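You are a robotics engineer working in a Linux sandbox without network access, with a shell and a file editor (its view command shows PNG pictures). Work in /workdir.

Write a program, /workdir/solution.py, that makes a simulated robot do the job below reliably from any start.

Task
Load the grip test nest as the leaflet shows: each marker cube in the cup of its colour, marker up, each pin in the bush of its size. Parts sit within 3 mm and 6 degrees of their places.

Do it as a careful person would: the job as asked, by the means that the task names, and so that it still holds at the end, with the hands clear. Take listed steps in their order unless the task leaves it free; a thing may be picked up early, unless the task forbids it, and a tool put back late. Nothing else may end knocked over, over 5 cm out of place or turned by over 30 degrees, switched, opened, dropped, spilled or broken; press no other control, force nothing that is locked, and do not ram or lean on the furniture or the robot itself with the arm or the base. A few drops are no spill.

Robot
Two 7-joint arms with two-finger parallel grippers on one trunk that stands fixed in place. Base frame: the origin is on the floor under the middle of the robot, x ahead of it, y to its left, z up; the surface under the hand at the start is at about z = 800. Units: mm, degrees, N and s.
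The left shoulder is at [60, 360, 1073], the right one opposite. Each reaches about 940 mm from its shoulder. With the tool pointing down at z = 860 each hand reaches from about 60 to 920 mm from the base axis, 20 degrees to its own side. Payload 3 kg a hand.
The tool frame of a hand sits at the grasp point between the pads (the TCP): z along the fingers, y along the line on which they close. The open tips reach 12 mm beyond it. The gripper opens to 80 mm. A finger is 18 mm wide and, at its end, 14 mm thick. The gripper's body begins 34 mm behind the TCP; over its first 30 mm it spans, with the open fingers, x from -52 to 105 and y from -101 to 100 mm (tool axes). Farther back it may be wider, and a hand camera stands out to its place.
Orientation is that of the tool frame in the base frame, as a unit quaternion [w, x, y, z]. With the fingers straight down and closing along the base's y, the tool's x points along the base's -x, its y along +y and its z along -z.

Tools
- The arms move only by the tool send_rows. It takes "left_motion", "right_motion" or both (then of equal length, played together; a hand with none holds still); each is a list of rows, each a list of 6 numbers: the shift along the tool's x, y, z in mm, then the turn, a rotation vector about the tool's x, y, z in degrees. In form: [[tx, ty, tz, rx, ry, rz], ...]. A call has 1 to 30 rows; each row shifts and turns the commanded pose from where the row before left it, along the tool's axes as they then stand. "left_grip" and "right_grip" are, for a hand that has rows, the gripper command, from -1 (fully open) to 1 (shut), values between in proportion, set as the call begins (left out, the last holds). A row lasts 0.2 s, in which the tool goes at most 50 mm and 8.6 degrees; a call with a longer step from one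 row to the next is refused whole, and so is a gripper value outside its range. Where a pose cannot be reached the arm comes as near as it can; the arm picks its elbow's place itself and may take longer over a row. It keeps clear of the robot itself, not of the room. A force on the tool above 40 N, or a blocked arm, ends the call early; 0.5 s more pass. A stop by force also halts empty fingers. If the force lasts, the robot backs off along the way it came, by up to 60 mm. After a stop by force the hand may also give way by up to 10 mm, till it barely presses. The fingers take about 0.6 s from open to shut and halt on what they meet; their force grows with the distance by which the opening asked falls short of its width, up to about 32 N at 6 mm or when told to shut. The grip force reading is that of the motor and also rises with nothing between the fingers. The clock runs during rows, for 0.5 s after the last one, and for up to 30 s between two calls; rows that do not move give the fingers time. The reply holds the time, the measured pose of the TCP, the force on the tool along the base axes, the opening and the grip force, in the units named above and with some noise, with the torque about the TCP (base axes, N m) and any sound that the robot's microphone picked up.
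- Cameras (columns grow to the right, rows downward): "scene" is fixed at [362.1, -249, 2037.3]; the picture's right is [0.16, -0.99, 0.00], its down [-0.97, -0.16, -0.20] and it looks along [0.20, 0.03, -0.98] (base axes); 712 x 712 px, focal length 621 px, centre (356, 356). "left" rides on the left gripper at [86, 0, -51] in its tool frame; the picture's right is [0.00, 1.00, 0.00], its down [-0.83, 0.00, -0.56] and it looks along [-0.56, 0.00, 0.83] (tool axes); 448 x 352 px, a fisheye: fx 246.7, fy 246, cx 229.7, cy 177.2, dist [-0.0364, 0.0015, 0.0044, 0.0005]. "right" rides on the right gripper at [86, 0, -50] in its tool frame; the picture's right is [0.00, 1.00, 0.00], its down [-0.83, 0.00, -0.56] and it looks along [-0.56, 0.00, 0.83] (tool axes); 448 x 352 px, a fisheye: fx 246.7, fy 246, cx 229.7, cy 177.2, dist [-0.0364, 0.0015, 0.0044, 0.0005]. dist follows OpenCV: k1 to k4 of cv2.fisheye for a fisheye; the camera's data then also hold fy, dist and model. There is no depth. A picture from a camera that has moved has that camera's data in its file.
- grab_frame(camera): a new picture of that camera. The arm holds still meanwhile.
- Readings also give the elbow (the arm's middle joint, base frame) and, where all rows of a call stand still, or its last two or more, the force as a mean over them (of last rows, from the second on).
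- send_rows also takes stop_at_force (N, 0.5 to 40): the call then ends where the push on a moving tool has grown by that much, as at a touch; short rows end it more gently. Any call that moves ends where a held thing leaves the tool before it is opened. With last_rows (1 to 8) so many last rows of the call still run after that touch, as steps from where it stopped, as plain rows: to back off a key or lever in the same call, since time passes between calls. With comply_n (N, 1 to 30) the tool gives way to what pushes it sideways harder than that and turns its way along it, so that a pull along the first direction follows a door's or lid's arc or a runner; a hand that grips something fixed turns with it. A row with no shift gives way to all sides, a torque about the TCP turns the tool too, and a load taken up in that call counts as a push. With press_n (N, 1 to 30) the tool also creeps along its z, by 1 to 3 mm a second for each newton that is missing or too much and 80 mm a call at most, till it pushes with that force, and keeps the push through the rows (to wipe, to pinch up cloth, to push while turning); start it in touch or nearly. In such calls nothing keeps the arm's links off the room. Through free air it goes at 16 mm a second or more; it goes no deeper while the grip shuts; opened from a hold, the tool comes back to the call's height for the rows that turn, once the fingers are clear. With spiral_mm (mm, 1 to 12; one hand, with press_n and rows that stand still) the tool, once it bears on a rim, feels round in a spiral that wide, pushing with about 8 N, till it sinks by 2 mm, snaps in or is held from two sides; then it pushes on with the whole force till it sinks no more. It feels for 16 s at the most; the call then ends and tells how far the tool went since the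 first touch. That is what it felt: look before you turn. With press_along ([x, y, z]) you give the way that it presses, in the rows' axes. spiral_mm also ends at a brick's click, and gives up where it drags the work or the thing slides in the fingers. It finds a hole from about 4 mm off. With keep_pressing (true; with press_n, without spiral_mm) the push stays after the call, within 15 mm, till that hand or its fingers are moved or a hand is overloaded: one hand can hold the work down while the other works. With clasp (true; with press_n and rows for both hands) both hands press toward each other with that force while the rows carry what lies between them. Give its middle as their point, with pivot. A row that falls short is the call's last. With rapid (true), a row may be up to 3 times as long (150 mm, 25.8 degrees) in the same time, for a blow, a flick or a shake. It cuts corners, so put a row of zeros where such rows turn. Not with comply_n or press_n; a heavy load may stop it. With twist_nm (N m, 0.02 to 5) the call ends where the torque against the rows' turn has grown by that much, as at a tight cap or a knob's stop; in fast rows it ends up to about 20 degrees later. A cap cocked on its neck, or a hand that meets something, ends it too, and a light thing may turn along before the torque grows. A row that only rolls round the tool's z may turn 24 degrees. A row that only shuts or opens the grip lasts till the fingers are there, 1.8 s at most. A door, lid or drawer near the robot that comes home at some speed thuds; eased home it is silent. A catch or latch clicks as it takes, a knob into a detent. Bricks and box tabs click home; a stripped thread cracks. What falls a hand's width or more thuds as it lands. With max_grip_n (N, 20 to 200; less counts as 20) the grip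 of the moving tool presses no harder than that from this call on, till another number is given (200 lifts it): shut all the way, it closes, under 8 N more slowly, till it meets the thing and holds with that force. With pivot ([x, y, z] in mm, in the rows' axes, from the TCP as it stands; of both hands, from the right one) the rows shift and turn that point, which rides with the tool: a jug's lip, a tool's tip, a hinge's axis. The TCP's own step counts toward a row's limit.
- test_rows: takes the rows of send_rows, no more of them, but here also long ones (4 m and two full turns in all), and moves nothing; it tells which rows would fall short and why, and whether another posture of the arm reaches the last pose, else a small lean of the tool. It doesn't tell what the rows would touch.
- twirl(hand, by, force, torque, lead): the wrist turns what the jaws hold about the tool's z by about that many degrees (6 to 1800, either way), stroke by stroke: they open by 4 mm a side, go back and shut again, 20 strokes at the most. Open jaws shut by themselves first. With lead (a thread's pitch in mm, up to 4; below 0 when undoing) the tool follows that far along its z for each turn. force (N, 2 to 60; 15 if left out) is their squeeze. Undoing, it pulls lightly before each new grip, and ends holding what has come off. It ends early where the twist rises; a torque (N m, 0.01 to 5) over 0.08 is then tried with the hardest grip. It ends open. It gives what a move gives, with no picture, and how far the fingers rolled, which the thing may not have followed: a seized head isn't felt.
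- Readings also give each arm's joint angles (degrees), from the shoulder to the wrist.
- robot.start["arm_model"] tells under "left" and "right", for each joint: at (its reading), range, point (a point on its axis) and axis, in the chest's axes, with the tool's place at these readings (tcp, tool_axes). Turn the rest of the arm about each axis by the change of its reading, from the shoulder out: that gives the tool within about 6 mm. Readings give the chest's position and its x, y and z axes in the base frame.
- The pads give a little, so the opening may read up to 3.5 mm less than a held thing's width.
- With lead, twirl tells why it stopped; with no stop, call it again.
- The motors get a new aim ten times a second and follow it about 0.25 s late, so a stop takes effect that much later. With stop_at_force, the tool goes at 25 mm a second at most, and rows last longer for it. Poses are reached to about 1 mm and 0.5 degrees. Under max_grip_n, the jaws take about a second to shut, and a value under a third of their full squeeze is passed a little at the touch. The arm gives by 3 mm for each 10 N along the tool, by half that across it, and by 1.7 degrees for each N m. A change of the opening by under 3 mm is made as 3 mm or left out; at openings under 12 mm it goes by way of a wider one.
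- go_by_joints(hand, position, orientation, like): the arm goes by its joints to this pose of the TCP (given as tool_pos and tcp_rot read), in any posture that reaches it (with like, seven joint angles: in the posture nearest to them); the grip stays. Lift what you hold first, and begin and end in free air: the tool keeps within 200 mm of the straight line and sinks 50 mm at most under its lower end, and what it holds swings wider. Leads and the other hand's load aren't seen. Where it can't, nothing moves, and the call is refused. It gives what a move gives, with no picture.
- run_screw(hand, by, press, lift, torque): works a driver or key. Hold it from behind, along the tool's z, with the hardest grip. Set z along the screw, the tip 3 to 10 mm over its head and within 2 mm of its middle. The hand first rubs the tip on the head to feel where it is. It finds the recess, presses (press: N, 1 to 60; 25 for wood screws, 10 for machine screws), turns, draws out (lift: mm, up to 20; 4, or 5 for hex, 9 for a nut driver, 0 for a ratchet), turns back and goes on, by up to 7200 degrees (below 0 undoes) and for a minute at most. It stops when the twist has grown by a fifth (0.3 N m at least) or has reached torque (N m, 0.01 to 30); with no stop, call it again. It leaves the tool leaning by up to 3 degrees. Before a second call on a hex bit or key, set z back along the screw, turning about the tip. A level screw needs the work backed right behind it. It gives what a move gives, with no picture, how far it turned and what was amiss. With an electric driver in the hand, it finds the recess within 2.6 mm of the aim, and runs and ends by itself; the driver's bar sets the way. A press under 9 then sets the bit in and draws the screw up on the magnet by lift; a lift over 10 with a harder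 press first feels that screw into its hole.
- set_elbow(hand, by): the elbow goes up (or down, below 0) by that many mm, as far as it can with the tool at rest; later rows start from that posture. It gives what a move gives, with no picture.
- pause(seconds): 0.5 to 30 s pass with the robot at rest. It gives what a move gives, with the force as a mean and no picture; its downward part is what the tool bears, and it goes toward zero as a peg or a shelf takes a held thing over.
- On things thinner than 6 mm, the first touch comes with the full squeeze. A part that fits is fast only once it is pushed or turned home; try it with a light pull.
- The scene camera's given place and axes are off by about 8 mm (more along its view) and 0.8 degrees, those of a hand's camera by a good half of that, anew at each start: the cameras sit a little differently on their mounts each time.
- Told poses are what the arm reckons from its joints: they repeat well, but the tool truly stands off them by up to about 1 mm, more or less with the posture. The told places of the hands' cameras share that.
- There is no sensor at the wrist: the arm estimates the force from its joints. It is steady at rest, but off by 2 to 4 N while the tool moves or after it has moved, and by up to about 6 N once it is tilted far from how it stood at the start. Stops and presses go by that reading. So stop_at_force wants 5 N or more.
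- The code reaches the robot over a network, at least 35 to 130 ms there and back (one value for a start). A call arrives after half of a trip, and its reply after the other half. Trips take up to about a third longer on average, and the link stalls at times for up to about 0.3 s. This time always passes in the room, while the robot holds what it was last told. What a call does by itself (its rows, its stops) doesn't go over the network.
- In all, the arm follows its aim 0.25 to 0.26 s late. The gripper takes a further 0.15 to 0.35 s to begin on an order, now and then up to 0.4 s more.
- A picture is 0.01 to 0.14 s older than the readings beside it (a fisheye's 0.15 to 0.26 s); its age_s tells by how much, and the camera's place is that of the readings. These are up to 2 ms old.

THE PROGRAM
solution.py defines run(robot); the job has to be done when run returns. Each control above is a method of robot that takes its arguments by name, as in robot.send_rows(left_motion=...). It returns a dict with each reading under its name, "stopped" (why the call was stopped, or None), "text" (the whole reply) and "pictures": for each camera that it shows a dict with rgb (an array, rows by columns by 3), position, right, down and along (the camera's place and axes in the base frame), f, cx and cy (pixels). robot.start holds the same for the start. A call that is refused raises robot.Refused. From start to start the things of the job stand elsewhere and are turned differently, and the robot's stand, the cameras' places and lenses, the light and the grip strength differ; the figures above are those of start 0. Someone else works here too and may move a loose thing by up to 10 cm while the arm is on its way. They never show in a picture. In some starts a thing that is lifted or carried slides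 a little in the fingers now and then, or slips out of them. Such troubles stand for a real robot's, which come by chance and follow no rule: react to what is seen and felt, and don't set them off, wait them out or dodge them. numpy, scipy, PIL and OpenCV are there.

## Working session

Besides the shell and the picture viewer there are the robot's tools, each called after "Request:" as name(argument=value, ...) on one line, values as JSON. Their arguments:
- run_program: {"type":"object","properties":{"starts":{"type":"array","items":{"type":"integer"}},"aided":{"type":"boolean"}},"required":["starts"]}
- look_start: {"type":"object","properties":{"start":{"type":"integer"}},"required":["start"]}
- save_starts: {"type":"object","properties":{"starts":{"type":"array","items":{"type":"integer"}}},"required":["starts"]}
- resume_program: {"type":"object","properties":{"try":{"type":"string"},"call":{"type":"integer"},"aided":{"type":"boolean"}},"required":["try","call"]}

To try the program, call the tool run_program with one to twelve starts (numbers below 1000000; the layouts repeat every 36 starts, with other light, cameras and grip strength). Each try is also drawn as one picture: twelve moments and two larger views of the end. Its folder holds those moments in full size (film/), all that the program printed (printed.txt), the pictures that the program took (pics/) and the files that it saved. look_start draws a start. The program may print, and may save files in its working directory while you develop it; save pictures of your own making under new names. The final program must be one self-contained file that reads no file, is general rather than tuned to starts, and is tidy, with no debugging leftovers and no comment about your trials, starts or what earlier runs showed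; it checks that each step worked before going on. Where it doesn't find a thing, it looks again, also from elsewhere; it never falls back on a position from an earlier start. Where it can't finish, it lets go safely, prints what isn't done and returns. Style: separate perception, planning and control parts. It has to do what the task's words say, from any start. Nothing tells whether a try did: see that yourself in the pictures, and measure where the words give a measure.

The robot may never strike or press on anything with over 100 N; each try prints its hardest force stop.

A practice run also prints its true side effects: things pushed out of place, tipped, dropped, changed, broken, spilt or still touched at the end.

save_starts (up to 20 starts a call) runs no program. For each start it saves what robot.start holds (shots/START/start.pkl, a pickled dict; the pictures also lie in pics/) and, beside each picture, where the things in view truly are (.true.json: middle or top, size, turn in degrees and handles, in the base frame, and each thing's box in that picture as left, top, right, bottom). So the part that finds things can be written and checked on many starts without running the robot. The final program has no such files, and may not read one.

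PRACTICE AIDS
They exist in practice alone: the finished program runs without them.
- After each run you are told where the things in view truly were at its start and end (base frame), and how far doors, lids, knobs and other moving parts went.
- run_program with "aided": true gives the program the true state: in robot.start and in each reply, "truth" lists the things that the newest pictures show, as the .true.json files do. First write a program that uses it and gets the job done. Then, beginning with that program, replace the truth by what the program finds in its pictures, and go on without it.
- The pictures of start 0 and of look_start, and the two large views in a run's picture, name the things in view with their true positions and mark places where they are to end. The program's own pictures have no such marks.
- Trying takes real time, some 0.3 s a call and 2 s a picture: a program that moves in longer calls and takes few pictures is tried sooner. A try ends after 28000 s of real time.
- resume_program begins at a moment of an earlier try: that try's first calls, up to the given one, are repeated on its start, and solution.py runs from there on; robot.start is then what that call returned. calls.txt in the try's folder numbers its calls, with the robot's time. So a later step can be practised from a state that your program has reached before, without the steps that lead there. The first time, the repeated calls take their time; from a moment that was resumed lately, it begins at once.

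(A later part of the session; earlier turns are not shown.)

```bash
cd /workdir && ls && wc -l src/*.py && cat build.sh && ls runs | tail -30
```

```text
build.sh
core.py
dev
pics
runs
shots
solution.py
src
src_v1
src_v2
start0
truth.py
v
   196 src/a_geometry.py
   385 src/b_shapes.py
   223 src/c_view.py
   199 src/d_detect.py
   358 src/e_world.py
   373 src/f_plan.py
   466 src/g_control.py
  2200 total
#!/bin/bash
cd /workdir; cat src/[a-z]_*.py > core.py
if [ "$1" = dev ]; then cat core.py dev/hooks.py $2 > solution.py; fi
if [ "$1" = final ]; then cp core.py solution.py; fi
003_start10
004_start0
005_start30
006_start0
007_start16
007_start30
007_start31
007_start5
008_start30
008_start5
009_start101
009_start102
009_start103
009_start104
009_start105
009_start106
010_start104
010_start105
010_start107
010_start108
011_start13
011_start2
011_start9
012_start109
013_start13
013_start2
013_start21
```

```bash
cd /workdir && cat src/a_geometry.py src/b_shapes.py
```

```text
"""Loads the grip test nest: five marker cubes into their cups, three pins into their bushes.

The parts go in the leaflet's order and each marker is turned as the leaflet draws it.  The file
has five sections: geometry, the shapes of the things, perception (pictures to poses), planning
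(poses to grasps and paths) and control (moves, checks and the job).  Units: mm, degrees, N.
"""
import contextlib
import copy
import functools
import itertools
from collections import Counter, namedtuple

import cv2
import numpy as np
from scipy.spatial.transform import Rotation, Slerp

# ======================================================================================
# Geometry.  A pose is a 4 x 4 matrix; most helpers also take stacks of them.
# ======================================================================================

X, Y, Z = np.eye(3)
TOOL_DOWN = np.diag([-1.0, 1.0, -1.0])


def unit(v):
    return v / (np.linalg.norm(v, axis=-1, keepdims=True) + 1e-12)


def wrap(degrees):
    return (degrees + 180.0) % 360.0 - 180.0


def turn(axis, degrees):
    """The rotation (or rotations) about a unit axis."""
    cross = np.cross(np.eye(3), axis)
    a = np.radians(np.asarray(degrees, float))[..., None, None]
    return np.eye(3) + np.sin(a) * cross + (1.0 - np.cos(a)) * (cross @ cross)


def turn_onto(a, b):
    """The smallest rotation that takes direction a to direction b."""
    return turn(unit(np.cross(a, b)), angle_between(a, b))


def from_rotvec(degrees):
    return Rotation.from_rotvec(degrees, degrees=True).as_matrix()


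def to_rotvec(rotation):
    return Rotation.from_matrix(rotation).as_rotvec(degrees=True)


def pose(position=(0.0, 0.0, 0.0), rotation=np.eye(3)):
    position, rotation = np.asarray(position, float), np.asarray(rotation, float)
    result = np.zeros(np.broadcast_shapes(position.shape[:-1], rotation.shape[:-2]) + (4, 4))
    result[..., :3, :3], result[..., :3, 3], result[..., 3, 3] = rotation, position, 1.0
    return result


def flat(x, y, z, yaw=0.0):
    return pose((x, y, z), turn(Z, yaw))


def pos(poses):
    return poses[..., :3, 3]


def rot(poses):
    return poses[..., :3, :3]


def inverse(poses):
    back = np.swapaxes(rot(poses), -1, -2)
    return pose(-(back @ pos(poses)[..., None])[..., 0], back)


def transform(frame, points):
    return np.asarray(points, float) @ rot(frame).T + pos(frame)


def shifted(poses, shift):
    return pose(pos(poses) + shift, rot(poses))


def bearing(vectors):
    return np.degrees(np.arctan2(vectors[..., 1], vectors[..., 0]))


def yaw_of(poses):
    return bearing(rot(poses)[..., 0])


def angle_between(a, b):
    return np.degrees(np.arccos(np.clip(np.sum(a * b, axis=-1), -1.0, 1.0)))


def apart(a, b):
    """The distance and the angle between two poses."""
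    return np.linalg.norm(pos(a) - pos(b)), np.linalg.norm(to_rotvec(rot(a).T @ rot(b)))


def tool_rotation(yaw, pitch=0.0, roll=0.0):
    """Fingers down at no pitch and roll; a pitch above 0 raises the camera's side."""
    return turn(Z, yaw) @ TOOL_DOWN @ turn(Y, pitch) @ turn(X, roll)


def tool_angles(rotation):
    """Yaw, pitch and roll as tool_rotation takes them."""
    yaw, pitch, roll = Rotation.from_matrix(rotation @ TOOL_DOWN).as_euler("ZYX", degrees=True)
    return np.array([yaw, pitch, -roll])


class Boxes:
    """A solid, or several, as a set of oriented boxes."""

    def __init__(self, frames=(), halves=()):
        self.frames = np.reshape(frames, (-1, 4, 4))
        self.halves = np.reshape(halves, (-1, 3))

    @classmethod
    def span(cls, xs, ys, zs, frame=np.eye(4)):
        bounds = np.array([xs, ys, zs], float)
        return cls(frame @ pose(bounds.mean(1)), np.ptp(bounds, axis=1) / 2)

    @classmethod
    def column(cls, radius, zs, frame=np.eye(4)):
        """An upright cylinder, as the octagon within it."""
        long, short = radius * 0.924, radius * 0.383
        return cls.join(cls.span((-long, long), (-short, short), zs, frame @ flat(0, 0, 0, a))
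                        for a in (0, 45, 90, 135))

    @classmethod
    def join(cls, solids):
        solids = [cls(), *solids]
        return cls(np.concatenate([s.frames for s in solids]),
                   np.concatenate([s.halves for s in solids]))

    def __add__(self, other):
        return Boxes.join([self, other])

    def placed(self, frame):
        return Boxes(frame @ self.frames, self.halves)

    def grown(self, margin):
        return Boxes(self.frames, self.halves + margin)

    def local(self, points):
        """The points in the axes of each box: boxes by points by 3."""
        return (points[None] - pos(self.frames)[:, None]) @ rot(self.frames)

    def distance(self, points):
        """How far each point lies from the nearest box."""
        outside = np.maximum(np.abs(self.local(points)) - self.halves[:, None], 0.0)
        return np.linalg.norm(outside, axis=2).min(0, initial=np.inf)

    def hide(self, points, eye):
        """Which points have a box between them and the eye."""
        start = self.local(points)
        step = self.local(eye[None]) - start
        step[np.abs(step) < 1e-9] = 1e-9
        reach = np.copysign(self.halves[:, None], step)
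        enter, leave = ((-reach - start) / step).max(2), ((reach - start) / step).min(2)
        return ((leave > np.maximum(enter, 0.0)) & (enter < 1.0)).any(0)

    def clearance(self, poses, others, limit=30.0):
        """For this solid at each pose, its gap to the others up to limit; below 0 in overlap."""
        mine = poses[:, None] @ self.frames
        centres = others.local(pos(mine).reshape(-1, 3))
        rough = np.linalg.norm(np.maximum(np.abs(centres) - others.halves[:, None], 0.0), axis=2)
        rough = rough.reshape(len(others.halves), *mine.shape[:2])
        other, index, own = np.nonzero(rough - np.linalg.norm(self.halves, axis=1) < limit)
        result = np.full(len(poses), float(limit))
        relative = inverse(others.frames)[other] @ mine[index, own]
        np.minimum.at(result, index, box_gap(others.halves[other], self.halves[own], relative))
        return result

    def gap(self, place, others):
        return self.clearance(place[None], others)[0]


def box_gap(half_a, half_b, b_in_a):
    """The widest gap along the fifteen separating axes, for pairs of boxes."""
    r, t, size = rot(b_in_a), pos(b_in_a), np.abs(rot(b_in_a))
    gap = (np.abs(t) - half_a - np.einsum("nij,nj->ni", size, half_b)).max(1)
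    along_b = np.abs(np.einsum("ni,nij->nj", t, r))
    gap = np.maximum(gap, (along_b - half_b - np.einsum("ni,nij->nj", half_a, size)).max(1))
    for i, j in itertools.product(range(3), repeat=2):
        i1, i2, j1, j2 = (i + 1) % 3, (i + 2) % 3, (j + 1) % 3, (j + 2) % 3
        length = np.hypot(r[:, i1, j], r[:, i2, j])
        free = (np.abs(t[:, i2] * r[:, i1, j] - t[:, i1] * r[:, i2, j])
                - half_a[:, i1] * size[:, i2, j] - half_a[:, i2] * size[:, i1, j]
                - half_b[:, j1] * size[:, i, j2] - half_b[:, j2] * size[:, i, j1])
        gap = np.where(length > 0.05, np.maximum(gap, free / np.maximum(length, 0.05)), gap)
    return gap


# ======================================================================================
# The things: their solid shapes, and the edges that they show to a camera.
# ======================================================================================

TABLE_Z = 800.0
ORDER = ("blue", "yellow", "red", "green", "orange", "copper", "steel", "brass")
HUES = {"blue": (-126, 25), "yellow": (45, 10), "red": (3, 9), "green": (129, 25),
        "orange": (20, 8), "copper": (21, 10), "brass": (40, 10)}  # middle and spread
HUE_AXES = np.array([[1.0, -0.5, -0.5], [0.0, 0.866, -0.866]])
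MARKERS = {"blue": "11011 01110 01010 01011 11100", "yellow": "11100 00101 10110 01001 11011",
           "red": "10110 01101 11001 00111 10010", "green": "01101 10011 00110 11100 01011",
           "orange": "00111 11010 01001 10101 01110"}
BENCH_MARKER = "011100 001000 100100 000001 010010 111011"
PIN_RADII = {"copper": 10.5, "steel": 6.5, "brass": 8.5}

BRIGHTER = np.ones(3) / 3.0
EITHER_WAY = np.zeros(3)

# Samples of edges: where they are, their direction, a direction into their inner side and how
# the colour changes toward that side (EITHER_WAY where that depends on light and background).
Edges = namedtuple("Edges", "points along inward contrast")


def edges(points, along, inward, contrast):
    return Edges(*np.broadcast_arrays(points, along, inward, contrast))


def join_edges(groups):
    return Edges(*(np.concatenate(field) for field in zip(*groups)))


def place_edges(group, frame):
    return Edges(transform(frame, group.points), group.along @ rot(frame).T,
                 group.inward @ rot(frame).T, group.contrast)


def pick_edges(group, keep):
    return Edges(*(field[keep] for field in group))


def line(middle, along, half, inward, contrast, count=7):
    steps = np.linspace(-half, half, count)[:, None]
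    return edges(middle + steps * along, along, inward, contrast)


def circle(centre, radius, contrast, count=20):
    """A level circle, whose inner side is toward its centre."""
    outward = turn(Z, np.arange(count) * 360.0 / count) @ X
    return edges(centre + radius * outward, np.cross(Z, outward), -outward, contrast)


def tint(name):
    """The change of colour from grey toward a thing's own."""
    if name not in HUES:
        return EITHER_WAY
    return unit(turn(Z, HUES[name][0])[:2, 0] @ HUE_AXES)


def box_edges(half, eye, outline, crease, count=7):
    """The outline and the creases of a box round the origin."""
    groups = []
    for i, j in ((0, 1), (0, 2), (1, 2)):
        along = np.eye(3)[3 - i - j]
        for a, b in itertools.product(np.outer((1, -1), np.eye(3)[i]), np.outer((1, -1), np.eye(3)[j])):
            middle = (a + b) * half
            facing = np.array([a, b]) @ unit(eye - middle)
            if facing.max() > 0.12 and np.abs(facing).min() > 0.03:
                inward = -b if facing[0] > facing[1] else -a
                contrast = crease if facing.min() > 0 else outline
                groups.append(line(middle, along, 0.8 * half @ along, inward, contrast, count))
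    return join_edges(groups)


class Marker:
    """A square black and white pattern in the plane z = 0, with a black frame on white."""

    def __init__(self, rows, side):
        self.bits = np.array([[int(c) for c in row] for row in rows.split()], np.uint8)
        self.side = side
        cells = np.pad(np.pad(self.bits, 1), 1, constant_values=1).astype(float)
        step, mid = side / (len(cells) - 2), (len(cells) - 1) / 2
        groups = []
        for (di, dj), across, along in (((0, 1), X, Y), ((1, 0), -Y, X)):
            for (i, j), change in np.ndenumerate(np.diff(cells, axis=dj)):
                if change:
                    middle = step * np.array([j + dj / 2 - mid, mid - i - di / 2, 0.0])
                    groups.append(edges(middle[None], along, across * change, BRIGHTER))
        self.pattern = join_edges(groups)
        rows, columns = np.indices(cells.shape).reshape(2, -1)
        self.centres = step * np.c_[columns - mid, mid - rows, 0 * rows]
        self.white = cells.ravel() > 0
        self.corners = side / 2 * np.array([[-1, 1, 0], [1, 1, 0], [1, -1, 0], [-1, -1, 0]])


class Thing:
    """Something on the bench: its pose (None while not known) and the thing that holds it."""

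    solid = Boxes()
    convex, round = True, False

    def __init__(self, name):
        self.name, self.pose, self.holder = name, None, None
        self.store = None  # the holder in which it belongs before the job
        self.whereabouts = None  # the point at which it was last seen or felt

    def edges(self, eye):
        """The edges that face an eye; both in the thing's own axes."""
        raise NotImplementedError


class Die(Thing):
    """The coloured body of a cube, whichever way its marker faces."""

    HALF = 19.0
    solid = Boxes(np.eye(4), [HALF] * 3)

    def width(self, grip):
        return 2 * self.HALF

    def edges(self, eye):
        return box_edges(np.full(3, self.HALF - 0.35), eye, tint(self.name), EITHER_WAY, 9)


class Cube(Die):
    """A die with its marker on the face toward +z."""

    def __init__(self, name):
        super().__init__(name)
        self.marker = Marker(MARKERS[name], 28.0)

    def misfit(self, place, wanted):
        """How far, in mm and degrees, the cube at one pose is from another."""
        return apart(place, wanted)

    def drop(self, place):
        """How far its lowest point lies below its middle."""
        return self.HALF * np.abs(rot(place)[2]).sum()

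    def edges(self, eye):
        body = super().edges(eye)
        if unit(eye - self.HALF * Z)[2] < 0.2:
            return pick_edges(body, body.contrast.any(1))
        body = pick_edges(body, body.contrast.any(1) & (body.points[:, 2] < self.HALF - 1))
        return join_edges([body, place_edges(self.marker.pattern, pose(self.HALF * Z))])


class Pin(Thing):
    """A metal cylinder along z whose ends are alike."""

    HALF = 30.0
    CHAMFER = 0.8
    round = True

    def __init__(self, name):
        super().__init__(name)
        self.radius = PIN_RADII[name]
        self.solid = Boxes.column(self.radius, (-self.HALF, self.HALF))

    @staticmethod
    def by_its_ends(grip):
        return abs(grip[1, 2]) > 0.8

    def width(self, grip):
        """Its size between the pads, given its pose in the tool's axes."""
        return 2 * (self.HALF if self.by_its_ends(grip) else self.radius)

    def misfit(self, place, wanted):
        """How far, in mm and degrees, the pin at one pose is from another."""
        angle = angle_between(rot(place)[:, 2], rot(wanted)[:, 2])
        return np.linalg.norm(pos(place) - pos(wanted)), min(angle, 180.0 - angle)

    def drop(self, place):
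        """How far its lowest point lies below its middle."""
        return self.HALF * abs(place[2, 2]) + self.radius * np.hypot(*place[:2, 2])

    def edges(self, eye):
        groups, colour = [], tint(self.name)
        off_axis = np.hypot(*eye[:2])
        if off_axis > 2 * self.radius:
            spread = np.degrees(np.arccos(self.radius / off_axis))
            for outward in turn(Z, [spread, -spread]) @ (eye * (1, 1, 0) / off_axis):
                groups.append(line(self.radius * outward, Z, self.HALF - 3, -outward, colour, 19))
        for end in (Z, -Z):
            rim = circle(end * (self.HALF - self.CHAMFER / 2), self.radius - self.CHAMFER / 2, colour)
            sight = unit(eye - rim.points)
            wall, cap = -np.sum(sight * rim.inward, 1), sight @ end
            far_side = pick_edges(rim, (wall < -0.1) & (cap > 0.1))
            near_side = pick_edges(rim, (wall > 0.1) & (cap < -0.05))
            crease = pick_edges(rim, (wall > 0.1) & (cap > 0.35))
            groups += [far_side, edges(near_side.points, near_side.along, -end, colour),
                       edges(*crease[:3], EITHER_WAY)]
        return join_edges(groups)


class Nest(Thing):
    """The plate with its cups and bushes; the origin is on the table under its middle."""

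    PLATE = (98.0, 125.0, 8.0)
    CUPS = {"blue": (0.0, -25.5, 842.0, 45.0), "yellow": (-61.0, 35.5, 826.0, 30.0),
            "red": (61.0, 35.5, 826.0, 0.0), "green": (-61.0, -86.5, 812.0, 15.0),
            "orange": (61.0, -86.5, 812.0, -30.0)}
    CUP_INNER, CUP_OUTER, CUP_DEPTH = 20.25, 23.6, 12.0
    BUSHES = {"copper": (-60.0, 102.45), "steel": (0.0, 102.45), "brass": (60.0, 102.45)}
    BUSH_PLAY, BUSH_WALL, BUSH_TOP, BUSH_FLOOR = 0.35, 4.4, 29.4, 8.0
    convex = False

    def __init__(self):
        super().__init__("nest")
        self.filled = set()
        x, y, top = self.PLATE
        inner, outer = self.CUP_INNER, self.CUP_OUTER
        solids = [Boxes.span((-x, x), (-y, y), (0, top))]
        for name in self.CUPS:
            floor = self.cup(name)
            solids.append(Boxes.span((-outer, outer), (-outer, outer), (-pos(floor)[2], 0), floor))
            solids += [Boxes.span((inner, outer), (-outer, outer), (0, self.CUP_DEPTH),
                                  floor @ flat(0, 0, 0, a)) for a in (0, 90, 180, 270)]
        for name, place in self.BUSHES.items():
            solids.append(Boxes.column(self.bore(name) + self.BUSH_WALL, (0, self.BUSH_TOP),
                                       flat(*place, 0)))
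        self.solid = Boxes.join(solids)

    def cup(self, name):
        x, y, floor, yaw = self.CUPS[name]
        return flat(x, y, floor - TABLE_Z, yaw)

    def bore(self, name):
        return PIN_RADII[name] + self.BUSH_PLAY

    def slot(self, part):
        """Where a part belongs, in the nest's axes."""
        if part.name in self.CUPS:
            return self.cup(part.name) @ pose(part.HALF * Z)
        return flat(*self.BUSHES[part.name], self.BUSH_FLOOR + part.HALF)

    def seat(self, part):
        return self.pose @ self.slot(part)

    def depth(self, part):
        """How deep a part sits in its seat."""
        return self.CUP_DEPTH if part.name in self.CUPS else self.BUSH_TOP - self.BUSH_FLOOR

    def edges(self, eye):
        groups = []
        for name, quarter in itertools.product(self.CUPS, (0, 90, 180, 270)):
            frame = self.cup(name) @ flat(0, 0, 0, quarter)
            groups.append(place_edges(self.wall_edges(name, transform(inverse(frame), eye)), frame))
        for name, place in self.BUSHES.items():
            top = np.array([*place, self.BUSH_TOP])
            outer = circle(top, self.bore(name) + self.BUSH_WALL, -BRIGHTER)
            wall = -np.sum(unit(eye - outer.points) * outer.inward, 1)
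            groups += [pick_edges(outer, wall < -0.03),
                       edges(*pick_edges(outer, wall > 0.15)[:3], BRIGHTER)]
            if name not in self.filled:
                groups.append(circle(top, self.bore(name), -BRIGHTER))
        return join_edges(groups)

    def wall_edges(self, name, eye):
        """Where the colour of the cup wall at +x ends, on its outer and its inner side."""
        groups, top = [], self.CUP_DEPTH * Z
        for x, outward in ((self.CUP_OUTER, X), (self.CUP_INNER, -X)):
            if (eye - x * X) @ outward > 0:
                groups.append(line(x * X, Y, 15.0, Z - outward, tint(name)))
            else:
                groups.append(line(x * X + top, Y, 15.0, -outward, tint(name)))
        return join_edges(groups[:1] if name in self.filled else groups)


class PinBlock(Thing):
    """The block in which the pins are stored; the origin is on the table under its middle."""

    HALVES = np.array([65.0, 25.0, 15.0])
    HOLES = {"copper": 42.0, "steel": 0.0, "brass": -42.0}
    FLOOR = 6.0
    solid = Boxes(pose(HALVES[2] * Z), HALVES)

    def __init__(self):
        super().__init__("pin block")

    def slot(self, pin):
        """A pin in its hole, in the block's axes."""
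        return flat(self.HOLES[pin.name], 0, self.FLOOR + pin.HALF)

    def edges(self, eye):
        middle = self.HALVES[2] * Z
        body = box_edges(self.HALVES - 0.3, eye - middle, EITHER_WAY, EITHER_WAY, 12)
        return place_edges(body, pose(middle))


class Rack(Thing):
    """The tray with six pockets for cubes; the origin is on the table under its middle."""

    HALVES = np.array([110.0, 77.0, 11.0])
    PITCH, POCKET, FLOOR = 66.0, 22.0, 8.0
    POCKETS = {"yellow": (-66.0, 33.0), "orange": (0.0, 33.0),
               "red": (-66.0, -33.0), "green": (0.0, -33.0)}
    convex = False

    def __init__(self):
        super().__init__("rack")
        (x, y, _), top, rib = self.HALVES, 2 * self.HALVES[2], self.PITCH / 2 - self.POCKET
        solids = [Boxes.span((-x, x), (-y, y), (0, self.FLOOR))]
        solids += [Boxes.span((-x, x), (v - rib, v + rib), (0, top)) for v in (-66, 0, 66)]
        solids += [Boxes.span((u - rib, u + rib), (-y, y), (0, top)) for u in (-99, -33, 33, 99)]
        self.solid = Boxes.join(solids)

    def slot(self, cube):
        """A cube in its pocket, in the rack's axes."""
        return flat(*self.POCKETS[cube.name], self.FLOOR + cube.HALF)

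    def edges(self, eye):
        middle = self.HALVES[2] * Z
        groups = [place_edges(box_edges(self.HALVES, eye - middle, EITHER_WAY, EITHER_WAY, 12),
                              pose(middle))]
        for u, v, out in itertools.product((-66, 0, 66), (-33, 33), (X, Y, -X, -Y)):
            rim = np.array([u, v, 2 * self.HALVES[2]]) + self.POCKET * out
            groups.append(line(rim, np.cross(Z, out), 14.0, out, BRIGHTER, 4))
        return join_edges(groups)


class Group(Thing):
    """A holder with its contents, which hide some of its edges and may add their own."""

    convex = False

    def __init__(self, holder, contents, with_edges):
        super().__init__(holder.name)
        members = [(holder, np.eye(4)), *contents]
        self.shown = members if with_edges else members[:1]
        self.solid = Boxes.join(thing.solid.placed(place) for thing, place in members)

    def edges(self, eye):
        return join_edges(place_edges(thing.edges(transform(inverse(place), eye)), place)
                          for thing, place in self.shown)


class Bench(Thing):
    """The bench and its furniture, in the axes of the large marker in its corner."""

    TOP = Boxes.span((-1193, 56), (-630, 255), (-30, 0))
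    SIDE_STAND = Boxes.span((56, 400), (-240, 320), (-30, 0))
    marker = Marker(BENCH_MARKER, 82.0)
    solid = Boxes.join([
        Boxes.span((-479, -59), (0, 12), (0, 300), pose((0, 23, 0), turn(X, -28))),  # leaflet
        Boxes.span((-525, -490), (40, 170), (0, 18)),  # pen
        Boxes.span((-840, -576), (-3, 150), (0, 50)),  # console
        Boxes.span((-835, -580), (20, 120), (0, 80)),  # its controls
        Boxes.span((-840, -576), (110, 160), (0, 125)),  # its display
        Boxes.span((-954, -828), (-329, -231), (0, 15)),  # chequered board
        Boxes.span((-1181, -1011), (-345, -125), (0, 21)),  # scale
        Boxes.span((-1156, -1056), (-80, -10), (0, 32)),  # sponge
        Boxes.span((-1166, -1071), (15, 105), (0, 260)),  # spray bottle
        Boxes.span((-1186, -936), (175, 255), (0, 115))])  # socket

    def __init__(self):
        super().__init__("bench")

    def edges(self, eye):
        return self.marker.pattern


TABLE = Boxes.span((0, 1600), (-1600, 1600), (TABLE_Z - 300, TABLE_Z))

# The hand, in the tool's axes.
PALM = Boxes.span((-25, 25), (-103, 103), (-56, -34))
WRIST = Boxes.join([Boxes.span((-32, 32), (-107, 107), (-155, -56)),
                    Boxes.span((-53, -28), (-19, 19), (-86, -43)),
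                    Boxes.span((-47, 47), (-47, 47), (-270, -100))])
BETWEEN_FINGERS = Boxes.span((-25, 25), (-25, 25), (-40, -4))
FOREARM_AT_REST = Boxes.span((-160, 560), (-130, 130), (-400, -140))
CAMERA = pose((86.0, 0.0, -51.0), turn(Y, -34.0))
CAMERA_BODY = (Boxes.span((-14, 14), (-14, 14), (-26, 1), CAMERA)
               + Boxes.span((30, 90), (-8, 8), (-105, -62)))


def gripper(opening):
    return Boxes.join([PALM, WRIST, CAMERA_BODY, fingers(opening)])


def fingers(opening):
    steps = ((9.5, (0, 15), (-10, 12)), (10, (7, 21), (-18, -10)), (11, (9, 27), (-35, -18)))
    return Boxes.join(Boxes.span((-x, x), side * (opening / 2 + np.array(ys)), zs)
                      for side in (1, -1) for x, ys, zs in steps)
```

```bash
cd /workdir && cat src/c_view.py src/d_detect.py
```

```text
# ======================================================================================
# Perception
# ======================================================================================


class Mount:
    """How a camera truly sits, relative to the place that is told for it."""

    def __init__(self):
        self.offset = np.eye(4)


class View:
    """One picture, balanced so that the bench is a neutral grey of 1, with its camera model."""

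    def __init__(self, picture, mount, tool_from_camera=None, opening=80.0):
        axes = np.array([picture["right"], picture["down"], picture["along"]], float).T
        self.told = pose(picture["position"], Rotation.from_matrix(axes).as_matrix())
        self.mount, self.tool, self.hand = mount, None, Boxes()
        if tool_from_camera is not None:
            self.tool = self.told @ tool_from_camera
            self.hand = (PALM + fingers(opening)).grown(1.0).placed(self.tool)
        self.focal = np.array([picture["f"], picture.get("fy", picture["f"])])
        self.centre = np.array([picture["cx"], picture["cy"]])
        self.fisheye = picture["dist"] if picture.get("model") == "fisheye" else None
        self.rgb = picture["rgb"]
        image = cv2.GaussianBlur(self.rgb.astype(np.float32), (0, 0), 0.6)
        pixels = image[::4, ::4].reshape(-1, 3)
        low, high = np.percentile(pixels.sum(1), (55, 85))
        grey = np.median(pixels[(pixels.sum(1) >= low) & (pixels.sum(1) <= high)], axis=0)
        self.image = image / np.maximum(grey, 1.0)

    @property
    def camera(self):
        return self.told @ self.mount.offset

    @property
    def eye(self):
        return pos(self.camera)

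    def bend(self, angle):
        return np.polyval([*self.fisheye[::-1], 1.0], angle * angle)

    def project(self, points):
        local = (points - self.eye) @ rot(self.camera)
        if self.fisheye is None:
            return local[..., :2] / np.maximum(local[..., 2:], 1.0) * self.focal + self.centre
        radius = np.linalg.norm(local[..., :2], axis=-1, keepdims=True) + 1e-9
        angle = np.arctan2(radius, local[..., 2:])
        return local[..., :2] * angle * self.bend(angle) / radius * self.focal + self.centre

    def rays(self, pixels):
        plane = (np.asarray(pixels, float) - self.centre) / self.focal
        radius = np.linalg.norm(plane, axis=-1, keepdims=True) + 1e-9
        angle = np.arctan(radius)
        if self.fisheye is not None:
            for _ in range(6):
                angle = radius / self.bend(angle)
        local = np.concatenate([plane * np.sin(angle) / radius, np.cos(angle)], axis=-1)
        return local @ rot(self.camera).T

    def on_level(self, pixels, z):
        """Where the rays of these pixels meet the level plane at height z."""
        rays = self.rays(pixels)
        return self.eye + rays * (z - self.eye[2]) / np.minimum(rays[..., 2:], -0.02)

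    def within(self, pixels, margin=4):
        inside = ((pixels > margin) & (pixels < np.array(self.rgb.shape[1::-1]) - 1 - margin)).all(-1)
        if self.fisheye is not None:
            inside &= np.linalg.norm(pixels - self.centre, axis=-1) < 232 - margin
        return inside

    def sample(self, pixels, image=None):
        """The image at a two-dimensional array of pixels."""
        return cv2.remap(self.image if image is None else image, pixels.astype(np.float32), None,
                         cv2.INTER_LINEAR, borderMode=cv2.BORDER_CONSTANT)

    def chroma(self):
        """Hue and saturation of each pixel."""
        a, b = np.moveaxis(self.image @ HUE_AXES.T.astype(np.float32), 2, 0)
        return np.degrees(np.arctan2(b, a)), np.hypot(a, b) / (self.image.mean(2) + 0.1)

    def likeness(self, name):
        """From 0 to 1, how much each pixel has the named thing's colour."""
        (hue, saturation), (middle, spread) = self.chroma, HUES[name]
        strong = np.clip((saturation - 0.14) / 0.16, 0.0, 1.0)
        return (strong * np.exp(-(wrap(hue - middle) / spread) ** 4)).astype(np.float32)

    def shows(self, points, others):
        """Which points are in the picture and hidden neither by the hand nor by the others."""
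        return self.within(self.project(points)) & ~(self.hand + others).hide(points, self.eye)


def visible_edges(thing, place, view, others):
    own = Boxes() if thing.convex else thing.solid.grown(-0.3).placed(place)
    group = place_edges(thing.edges(transform(inverse(place), view.eye)), place)
    return pick_edges(group, view.shows(group.points, others + own))


# Edge samples matched in a picture: the model's points, the pixels found for them, the edges'
# normals in the picture, the trust in each, and how many samples were looked for.
Matches = namedtuple("Matches", "points pixels normals weights sought")


def match_edges(view, group, window):
    """Finds each model edge in the picture, within window pixels across it."""
    if not len(group.points):
        return Matches(np.zeros((0, 3)), np.zeros((0, 2)), np.zeros((0, 2)), np.zeros(0), 0)
    pixels = view.project(group.points)
    along = unit(view.project(group.points + 0.1 * group.along) - pixels)
    normals = along[:, ::-1] * (1, -1)
    inward = view.project(group.points + 0.1 * group.inward) - pixels
    normals *= np.sign(np.sum(normals * inward, 1, keepdims=True) + 1e-12)
    steps = np.arange(-np.ceil(2 * window) - 2, np.ceil(2 * window) + 3) / 2
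    track = pixels[:, None] + steps[:, None] * normals[:, None]
    profile = np.mean([view.sample(track + k * along[:, None]) for k in (-1.3, 0, 1.3)], axis=0)
    slope, steps = profile[:, 2:] - profile[:, :-2], steps[2:-2]
    response = np.where(group.contrast.any(1)[:, None], np.einsum("nkc,nc->nk", slope, group.contrast),
                        np.sqrt(np.mean(slope ** 2, axis=2)))
    before, here, after = response[:, :-2], response[:, 1:-1], response[:, 2:]
    peaks = np.where((here > before) & (here >= after) & (here > 0.012), here, 0.0)
    best = (np.sqrt(peaks) * np.exp(-(steps / window) ** 2)).argmax(1)
    rows = np.arange(len(best))
    found = peaks[rows, best] > 0
    before, here, after = before[rows, best], here[rows, best], after[rows, best]
    offset = steps[best] + 0.25 * (before - after) / np.minimum(before - 2 * here + after, -1e-9)
    return Matches(group.points[found], (pixels + offset[:, None] * normals)[found], normals[found],
                   np.minimum(here[found] / 0.05, 1.0), len(found))


def freedom(shift=30.0, lift=30.0, tilt=20.0, spin=20.0):
    """How far a fit may take a pose from its first guess, along and about the base axes."""
    return np.array([shift, shift, lift, tilt, tilt, spin])


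ON_LEVEL = freedom(lift=0.05, tilt=0.01)
UPRIGHT = freedom(tilt=0.01)
TRACK = freedom(lift=1.0, tilt=0.2)
SHIFT_ONLY = freedom(tilt=0.2, spin=0.2)
ANY_WAY = freedom()
MOUNT_PLAY = np.array([4.0, 4.0, 4.0, 0.5, 0.5, 0.5])
COARSE, FINE = (8.0, 5.0, 3.0, 2.0, 1.5), (3.0, 2.0, 1.5)
PIXEL_NOISE, EDGE_BLEED = 0.5, 0.5

# A fitted pose, the share of the model's edges that the pictures confirm, and their number.
Fit = namedtuple("Fit", "pose share count")


def twist_between(a, b):
    return np.r_[pos(b) - pos(a), to_rotvec(rot(b) @ rot(a).T)]


def edge_errors(view, matches, points):
    """The pixel errors across the edges, and their gradients with respect to the points."""
    pixels = view.project(points)
    gradient = np.stack([np.sum((view.project(points + 0.05 * axis) - pixels) * matches.normals, 1)
                         for axis in np.eye(3)], axis=1) / 0.05
    return np.sum((pixels - matches.pixels) * matches.normals, 1), gradient


def fit_together(guesses, views, others, play, windows=COARSE, mount=None, axes=np.eye(3)):
    """Fits things, given as (thing, pose) pairs, to the views; also their mount, if given.

    play is the freedom of each pose along and about the given axes.
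    """
    places = [place.copy() for _, place in guesses]
    whiten = np.kron(np.eye(2), axes.T) / play[:, None]
    for window in windows:
        sightings = []
        for (index, (thing, _)), view in itertools.product(enumerate(guesses), views):
            rest = Boxes.join(t.solid.placed(p) for (t, _), p in zip(guesses, places) if t is not thing)
            matches = match_edges(view, visible_edges(thing, places[index], view, others + rest), window)
            sightings.append((index, view, matches, transform(inverse(places[index]), matches.points)))
        for _ in range(3):
            size = 6 * len(places) + 6
            normal, right = np.zeros((size, size)), np.zeros(size)
            for index, view, matches, local in sightings:
                points = transform(places[index], local)
                error, gradient = edge_errors(view, matches, points)
                jacobian = np.zeros((len(error), size))
                jacobian[:, 6 * index:6 * index + 6] = np.c_[
                    gradient, np.radians(np.cross(points - pos(places[index]), gradient))]
                if mount:
                    jacobian[:, -6:] = -np.c_[gradient @ rot(view.told), np.radians(
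                        np.cross(points - view.eye, gradient)) @ rot(view.told)]
                weight = matches.weights / (1 + (error / max(0.4, window / 3)) ** 2) / PIXEL_NOISE ** 2
                # Light and blur move all edges in or out alike, which must not count as size.
                common = weight @ jacobian / (weight.sum() + 1 / EDGE_BLEED ** 2)
                weighted = weight[:, None] * (jacobian - common)
                normal += weighted.T @ jacobian
                right -= weighted.T @ error
            priors = [(whiten, twist_between(guess, place)) for (_, guess), place in zip(guesses, places)]
            priors.append((np.diag(1 / MOUNT_PLAY), twist_between(np.eye(4), (mount or Mount()).offset)))
            for index, (scale, offset) in enumerate(priors):
                block = slice(6 * index, 6 * index + 6)
                normal[block, block] += scale.T @ scale
                right[block] -= scale.T @ scale @ offset
            for index, (thing, _) in enumerate(guesses):
                if thing.round:
                    axis, block = rot(places[index])[:, 2], slice(6 * index + 3, 6 * index + 6)
                    normal[block, block] += 1e4 * np.outer(axis, axis)
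            *steps, mount_step = np.linalg.solve(normal, right).reshape(-1, 6)
            places = [nudged(place, step) for place, step in zip(places, steps)]
            if mount:
                mount.offset = nudged(mount.offset, mount_step)
    confirmed, sought = np.zeros(len(places)), np.zeros(len(places))
    for index, view, matches, local in sightings:
        error = edge_errors(view, matches, transform(places[index], local))[0]
        error -= np.clip(np.median(error), -EDGE_BLEED, EDGE_BLEED) if len(error) else 0.0
        confirmed[index] += np.sum(np.minimum(2 * matches.weights, 1.0) * (np.abs(error) < 1.0))
        sought[index] += matches.sought
    return [Fit(place, good / max(total, 1), good) for place, good, total in zip(places, confirmed, sought)]


def nudged(place, twist):
    return pose(pos(place) + twist[:3], from_rotvec(twist[3:]) @ rot(place))


def fit(thing, guess, views, others, play, windows=COARSE, axes=np.eye(3)):
    return fit_together([(thing, guess)], views, others, play, windows, axes=axes)[0]


# ---- First guesses from a whole picture ----


def marker_corners(view, marker):
    """The corners, in pixels, of each place where the picture shows this marker."""
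    zoom = 3 if view.fisheye is None else 2
    codes = cv2.aruco.Dictionary.getByteListFromBits(marker.bits)
    settings = cv2.aruco.DetectorParameters()
    settings.adaptiveThreshWinSizeMin, settings.adaptiveThreshWinSizeMax = 11, 51
    settings.adaptiveThreshWinSizeStep = 20
    settings.polygonalApproxAccuracyRate = 0.06
    settings.minMarkerDistanceRate = 0.02
    settings.errorCorrectionRate = 1.0
    settings.perspectiveRemoveIgnoredMarginPerCell = 0.25
    settings.perspectiveRemovePixelPerCell = 8
    detector = cv2.aruco.ArucoDetector(cv2.aruco.Dictionary(codes, len(marker.bits), 2), settings)
    grey = cv2.resize(view.rgb.min(2), None, fx=zoom, fy=zoom, interpolation=cv2.INTER_CUBIC)
    return [(corners[0] + 0.5) / zoom - 0.5 for corners in detector.detectMarkers(grey)[0]]


def rigid_match(local, seen):
    """The level pose that lays the local points on the seen ones."""
    a, b = local - local.mean(0), seen - seen.mean(0)
    yaw = np.degrees(np.arctan2(np.sum(np.cross(a, b)[:, 2]), np.sum(a[:, :2] * b[:, :2])))
    return pose(seen.mean(0) - turn(Z, yaw) @ local.mean(0), turn(Z, yaw))


def level_markers(view, marker, z):
    """Poses of the marker, taken to lie level at height z."""
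    spots = [view.on_level(corners, z) for corners in marker_corners(view, marker)]
    sides = [np.linalg.norm(spot - np.roll(spot, 1, axis=0), axis=1) for spot in spots]
    return [rigid_match(marker.corners, spot) for spot, side in zip(spots, sides)
            if np.abs(side / marker.side - 1).max() < 0.3]


def free_markers(view, marker):
    """Poses of the marker, however it lies; each sighting allows two."""
    places = []
    for corners in marker_corners(view, marker):
        rays = view.rays(corners)
        facing = pose(view.eye, turn_onto(Z, unit(rays.mean(0))))
        local = rays @ rot(facing)
        _, turns, shifts, _ = cv2.solvePnPGeneric(
            marker.corners.astype(float), np.ascontiguousarray(local[:, :2] / local[:, 2:]),
            np.eye(3), None, flags=cv2.SOLVEPNP_IPPE_SQUARE)
        places += [facing @ pose(t.ravel(), cv2.Rodrigues(r)[0]) for r, t in zip(turns, shifts)]
    return places


def level_grid(centre, reach, step, z):
    """A square of points at height z; rows run along y and columns along x."""
    steps = np.arange(-reach, reach + step / 2, step)
    return np.stack(np.broadcast_arrays(centre[0] + steps, centre[1] + steps[:, None], z), axis=-1)


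def nest_guess(view, nest):
    """The pose that puts a ring of each cup's colour where that cup belongs."""
    step, centre = 4.0, view.on_level(view.centre, TABLE_Z)
    reach = 700.0 if view.fisheye is None else 360.0
    radius = np.linalg.norm(level_grid((0, 0), 40, step, 0), axis=2)
    ring, off = (radius > 19) & (radius < 32), (radius < 12) | (radius > 36)
    kernel = (ring / ring.sum() - 0.6 * off / off.sum()).astype(np.float32)
    rings = {}
    for name, (_, _, floor, _) in nest.CUPS.items():
        grid = level_grid(centre, reach, step, floor + nest.CUP_DEPTH)
        rings[name] = np.clip(cv2.filter2D(view.sample(view.project(grid), view.likeness(name)), -1, kernel), 0, 0.45)
    best = (-1.0, None)
    for yaw in np.arange(0.0, 360.0, 3.0):
        total = 0.0
        for name, plane in rings.items():
            dx, dy, _ = turn(Z, yaw) @ pos(nest.cup(name)) / step
            total = total + cv2.warpAffine(plane, np.float32([[1, 0, -dx], [0, 1, -dy]]), plane.shape)
        x, y, _ = grid[np.unravel_index(total.argmax(), total.shape)]
        best = max(best, (total.max(), flat(x, y, TABLE_Z, yaw)), key=lambda entry: entry[0])
    return best[1]


def colour_patches(view, name, z, known=Boxes()):
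    """Patches of a part's colour and size, as points at height z, but not on the known solids."""
    mask = view.likeness(name) > 0.5
    if len(known.halves) and len(rows):
        mask[rows, columns] = ~known.hide(view.on_level(np.c_[columns, rows], TABLE_Z), view.eye)
    mask = cv2.morphologyEx(mask.astype(np.uint8), cv2.MORPH_OPEN, np.ones((2, 2), np.uint8))
    count, labels = cv2.connectedComponents(mask)
    patches = []
    for label in range(1, count):
        points = view.on_level(np.argwhere(labels == label)[:, ::-1], z)
        distance = np.linalg.norm(points.mean(0) - view.eye)
        area = len(points) * (distance / view.focal[0]) ** 2
        if 120 < area < 4500 and len(points) >= 25 and (view.fisheye is None or distance < 650):
            patches.append(points)
    return sorted(patches, key=len, reverse=True)[:8]


def changed_spots(view, earlier, z):
    """Where something of a part's size has come or gone between two pictures.

    Returns points at height z, each with its strength as a multiple of the pictures' grain.
    """
    change = view.image - earlier.image
    detail = cv2.GaussianBlur(change, (0, 0), 1.0) - cv2.GaussianBlur(change, (0, 0), 8.0)
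    detail = np.abs(detail).max(2)
    strength = cv2.GaussianBlur(np.minimum(detail, 0.15), (0, 0), 5.0)
    grain = np.median(strength) + 1e-4
    peaks = (strength == cv2.dilate(strength, np.ones((25, 25)))) & (strength > 1.8 * grain)
    spots = []
    for row, column in np.argwhere(peaks):
        weights = np.zeros_like(detail)
        near = np.s_[max(row - 20, 0):row + 21, max(column - 20, 0):column + 21]
        weights[near] = np.clip(detail[near] - 0.3 * strength[row, column] - grain, 1e-6, 0.1)
        moments = cv2.moments(weights)
        middle = np.array([moments["m10"], moments["m01"]]) / moments["m00"]
        spots.append((view.on_level(middle, z), strength[row, column] / grain))
    return spots


def marker_contrast(cube, place, views, others):
    """How much brighter the marker's white cells are than its black ones; None if out of sight."""
    points = transform(place, cube.marker.centres + cube.HALF * Z)
    contrasts = []
    for view in views:
        if unit(view.eye - points.mean(0)) @ rot(place)[:, 2] > 0.2 and view.shows(points, others).mean() > 0.6:
            values = view.sample(view.project(points)[None])[0].min(1)
            contrasts.append(values[cube.marker.white].mean() - values[~cube.marker.white].mean())
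    return max(contrasts, default=None)


def with_marker(cube, place, views, others):
    """Of the 24 poses that fill the same room, the one that has the marker where it is."""
    def evidence(candidate):
        contrast = marker_contrast(cube, candidate, views, others)
        return 0.12 - 0.02 * rot(candidate)[2, 2] if contrast is None else contrast
    return max(place @ pose(rotation=Rotation.create_group("O").as_matrix()), key=evidence)


def streakiness(pin, places, views):
    """For a pin at each pose, how much more the views vary across it than along it."""
    along, across = np.meshgrid(np.linspace(-28, 28, 15), np.linspace(-0.85, 0.85, 9) * pin.radius)
    centres, axes, scores = pos(places)[:, None], rot(places)[:, None, :, 2], []
    for view in views:
        sides = unit(np.cross(axes, view.eye - centres))
        points = centres + along.reshape(-1, 1) * axes + across.reshape(-1, 1) * sides
        values = view.sample(view.project(points)).mean(2).reshape(-1, *along.shape)
        steps_across, steps_along = (np.abs(np.diff(values, axis=k)).mean((1, 2)) for k in (1, 2))
        scores.append(steps_across - steps_along)
    return np.mean(scores, axis=0)


def streak_guess(pin, spot, views):
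    """The pose near a spot that lays a fallen pin along the clearest highlights."""
    rng, count = np.random.default_rng(0), 6000
    headings, slopes = rng.uniform(0, 360, count), 60 * rng.random(count) ** 3
    places = pose(spot + rng.uniform((-30, -30, -12), (30, 30, 35), (count, 3)),
                  turn(Z, headings) @ turn(X, 90 - slopes))
    for scale in (4.0, 2.8, 2.0, 1.2, 0.8):
        leaders = places[np.argsort(-streakiness(pin, places, views))[:30]]
        parents, moves = np.repeat(leaders, 20, axis=0), rng.normal(0, scale, (2, 600, 3))
        children = pose(pos(parents) + moves[0], from_rotvec(2 * moves[1]) @ rot(parents))
        places = np.r_[leaders, children]
    return places[streakiness(pin, places, views).argmax()]


def block_guesses(view, block, stored):
    """Poses of the pin block that put its coloured pins on patches of their colours."""
    z = TABLE_Z + block.FLOOR + 44.0
    spots = {pin.name: [patch.mean(0) for patch in colour_patches(view, pin.name, z)]
             for pin in stored if pin.name in HUES}
    holes = {name: np.array([block.HOLES[name], 0.0, z - TABLE_Z]) for name in spots}
    if len(spots) == 2:
        local = np.array(list(holes.values()))
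        return [rigid_match(local, np.array(pair)) for pair in itertools.product(*spots.values())
                if abs(np.linalg.norm(pair[0] - pair[1]) - np.linalg.norm(local[0] - local[1])) < 14]
    return [pose(spot, turn(Z, yaw)) @ pose(-holes[name])
            for name in spots for spot in spots[name][:3] for yaw in range(0, 360, 12)]


def fits(thing, guesses, views, others, play, keep=3, windows=COARSE, axes=np.eye(3)):
    """Tries each guess briefly and fits the likeliest in full."""
    if len(guesses) > keep:
        brief = (windows[0], 3.0)
        trials = [fit(thing, guess, views, others, play, brief, axes) for guess in guesses]
        guesses = [trial.pose for trial in sorted(trials, key=merit, reverse=True)[:keep]]
    return [fit(thing, guess, views, others, play, windows, axes) for guess in guesses]


def merit(result):
    """A fit's share of confirmed edges, lessened where few of them were in sight."""
    return 0.0 if result is None else result.share * result.count / (result.count + 6.0)


def best_of(results, thing=None, views=()):
    """The best of the fits, or None; for a pin it counts that its highlights run along it."""
    def evidence(result):
        streaks = streakiness(thing, result.pose[None], views)[0] if isinstance(thing, Pin) else 0.0
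        return merit(result) + 2.0 * max(streaks, 0.0)
    return max(results, key=evidence, default=None)
```

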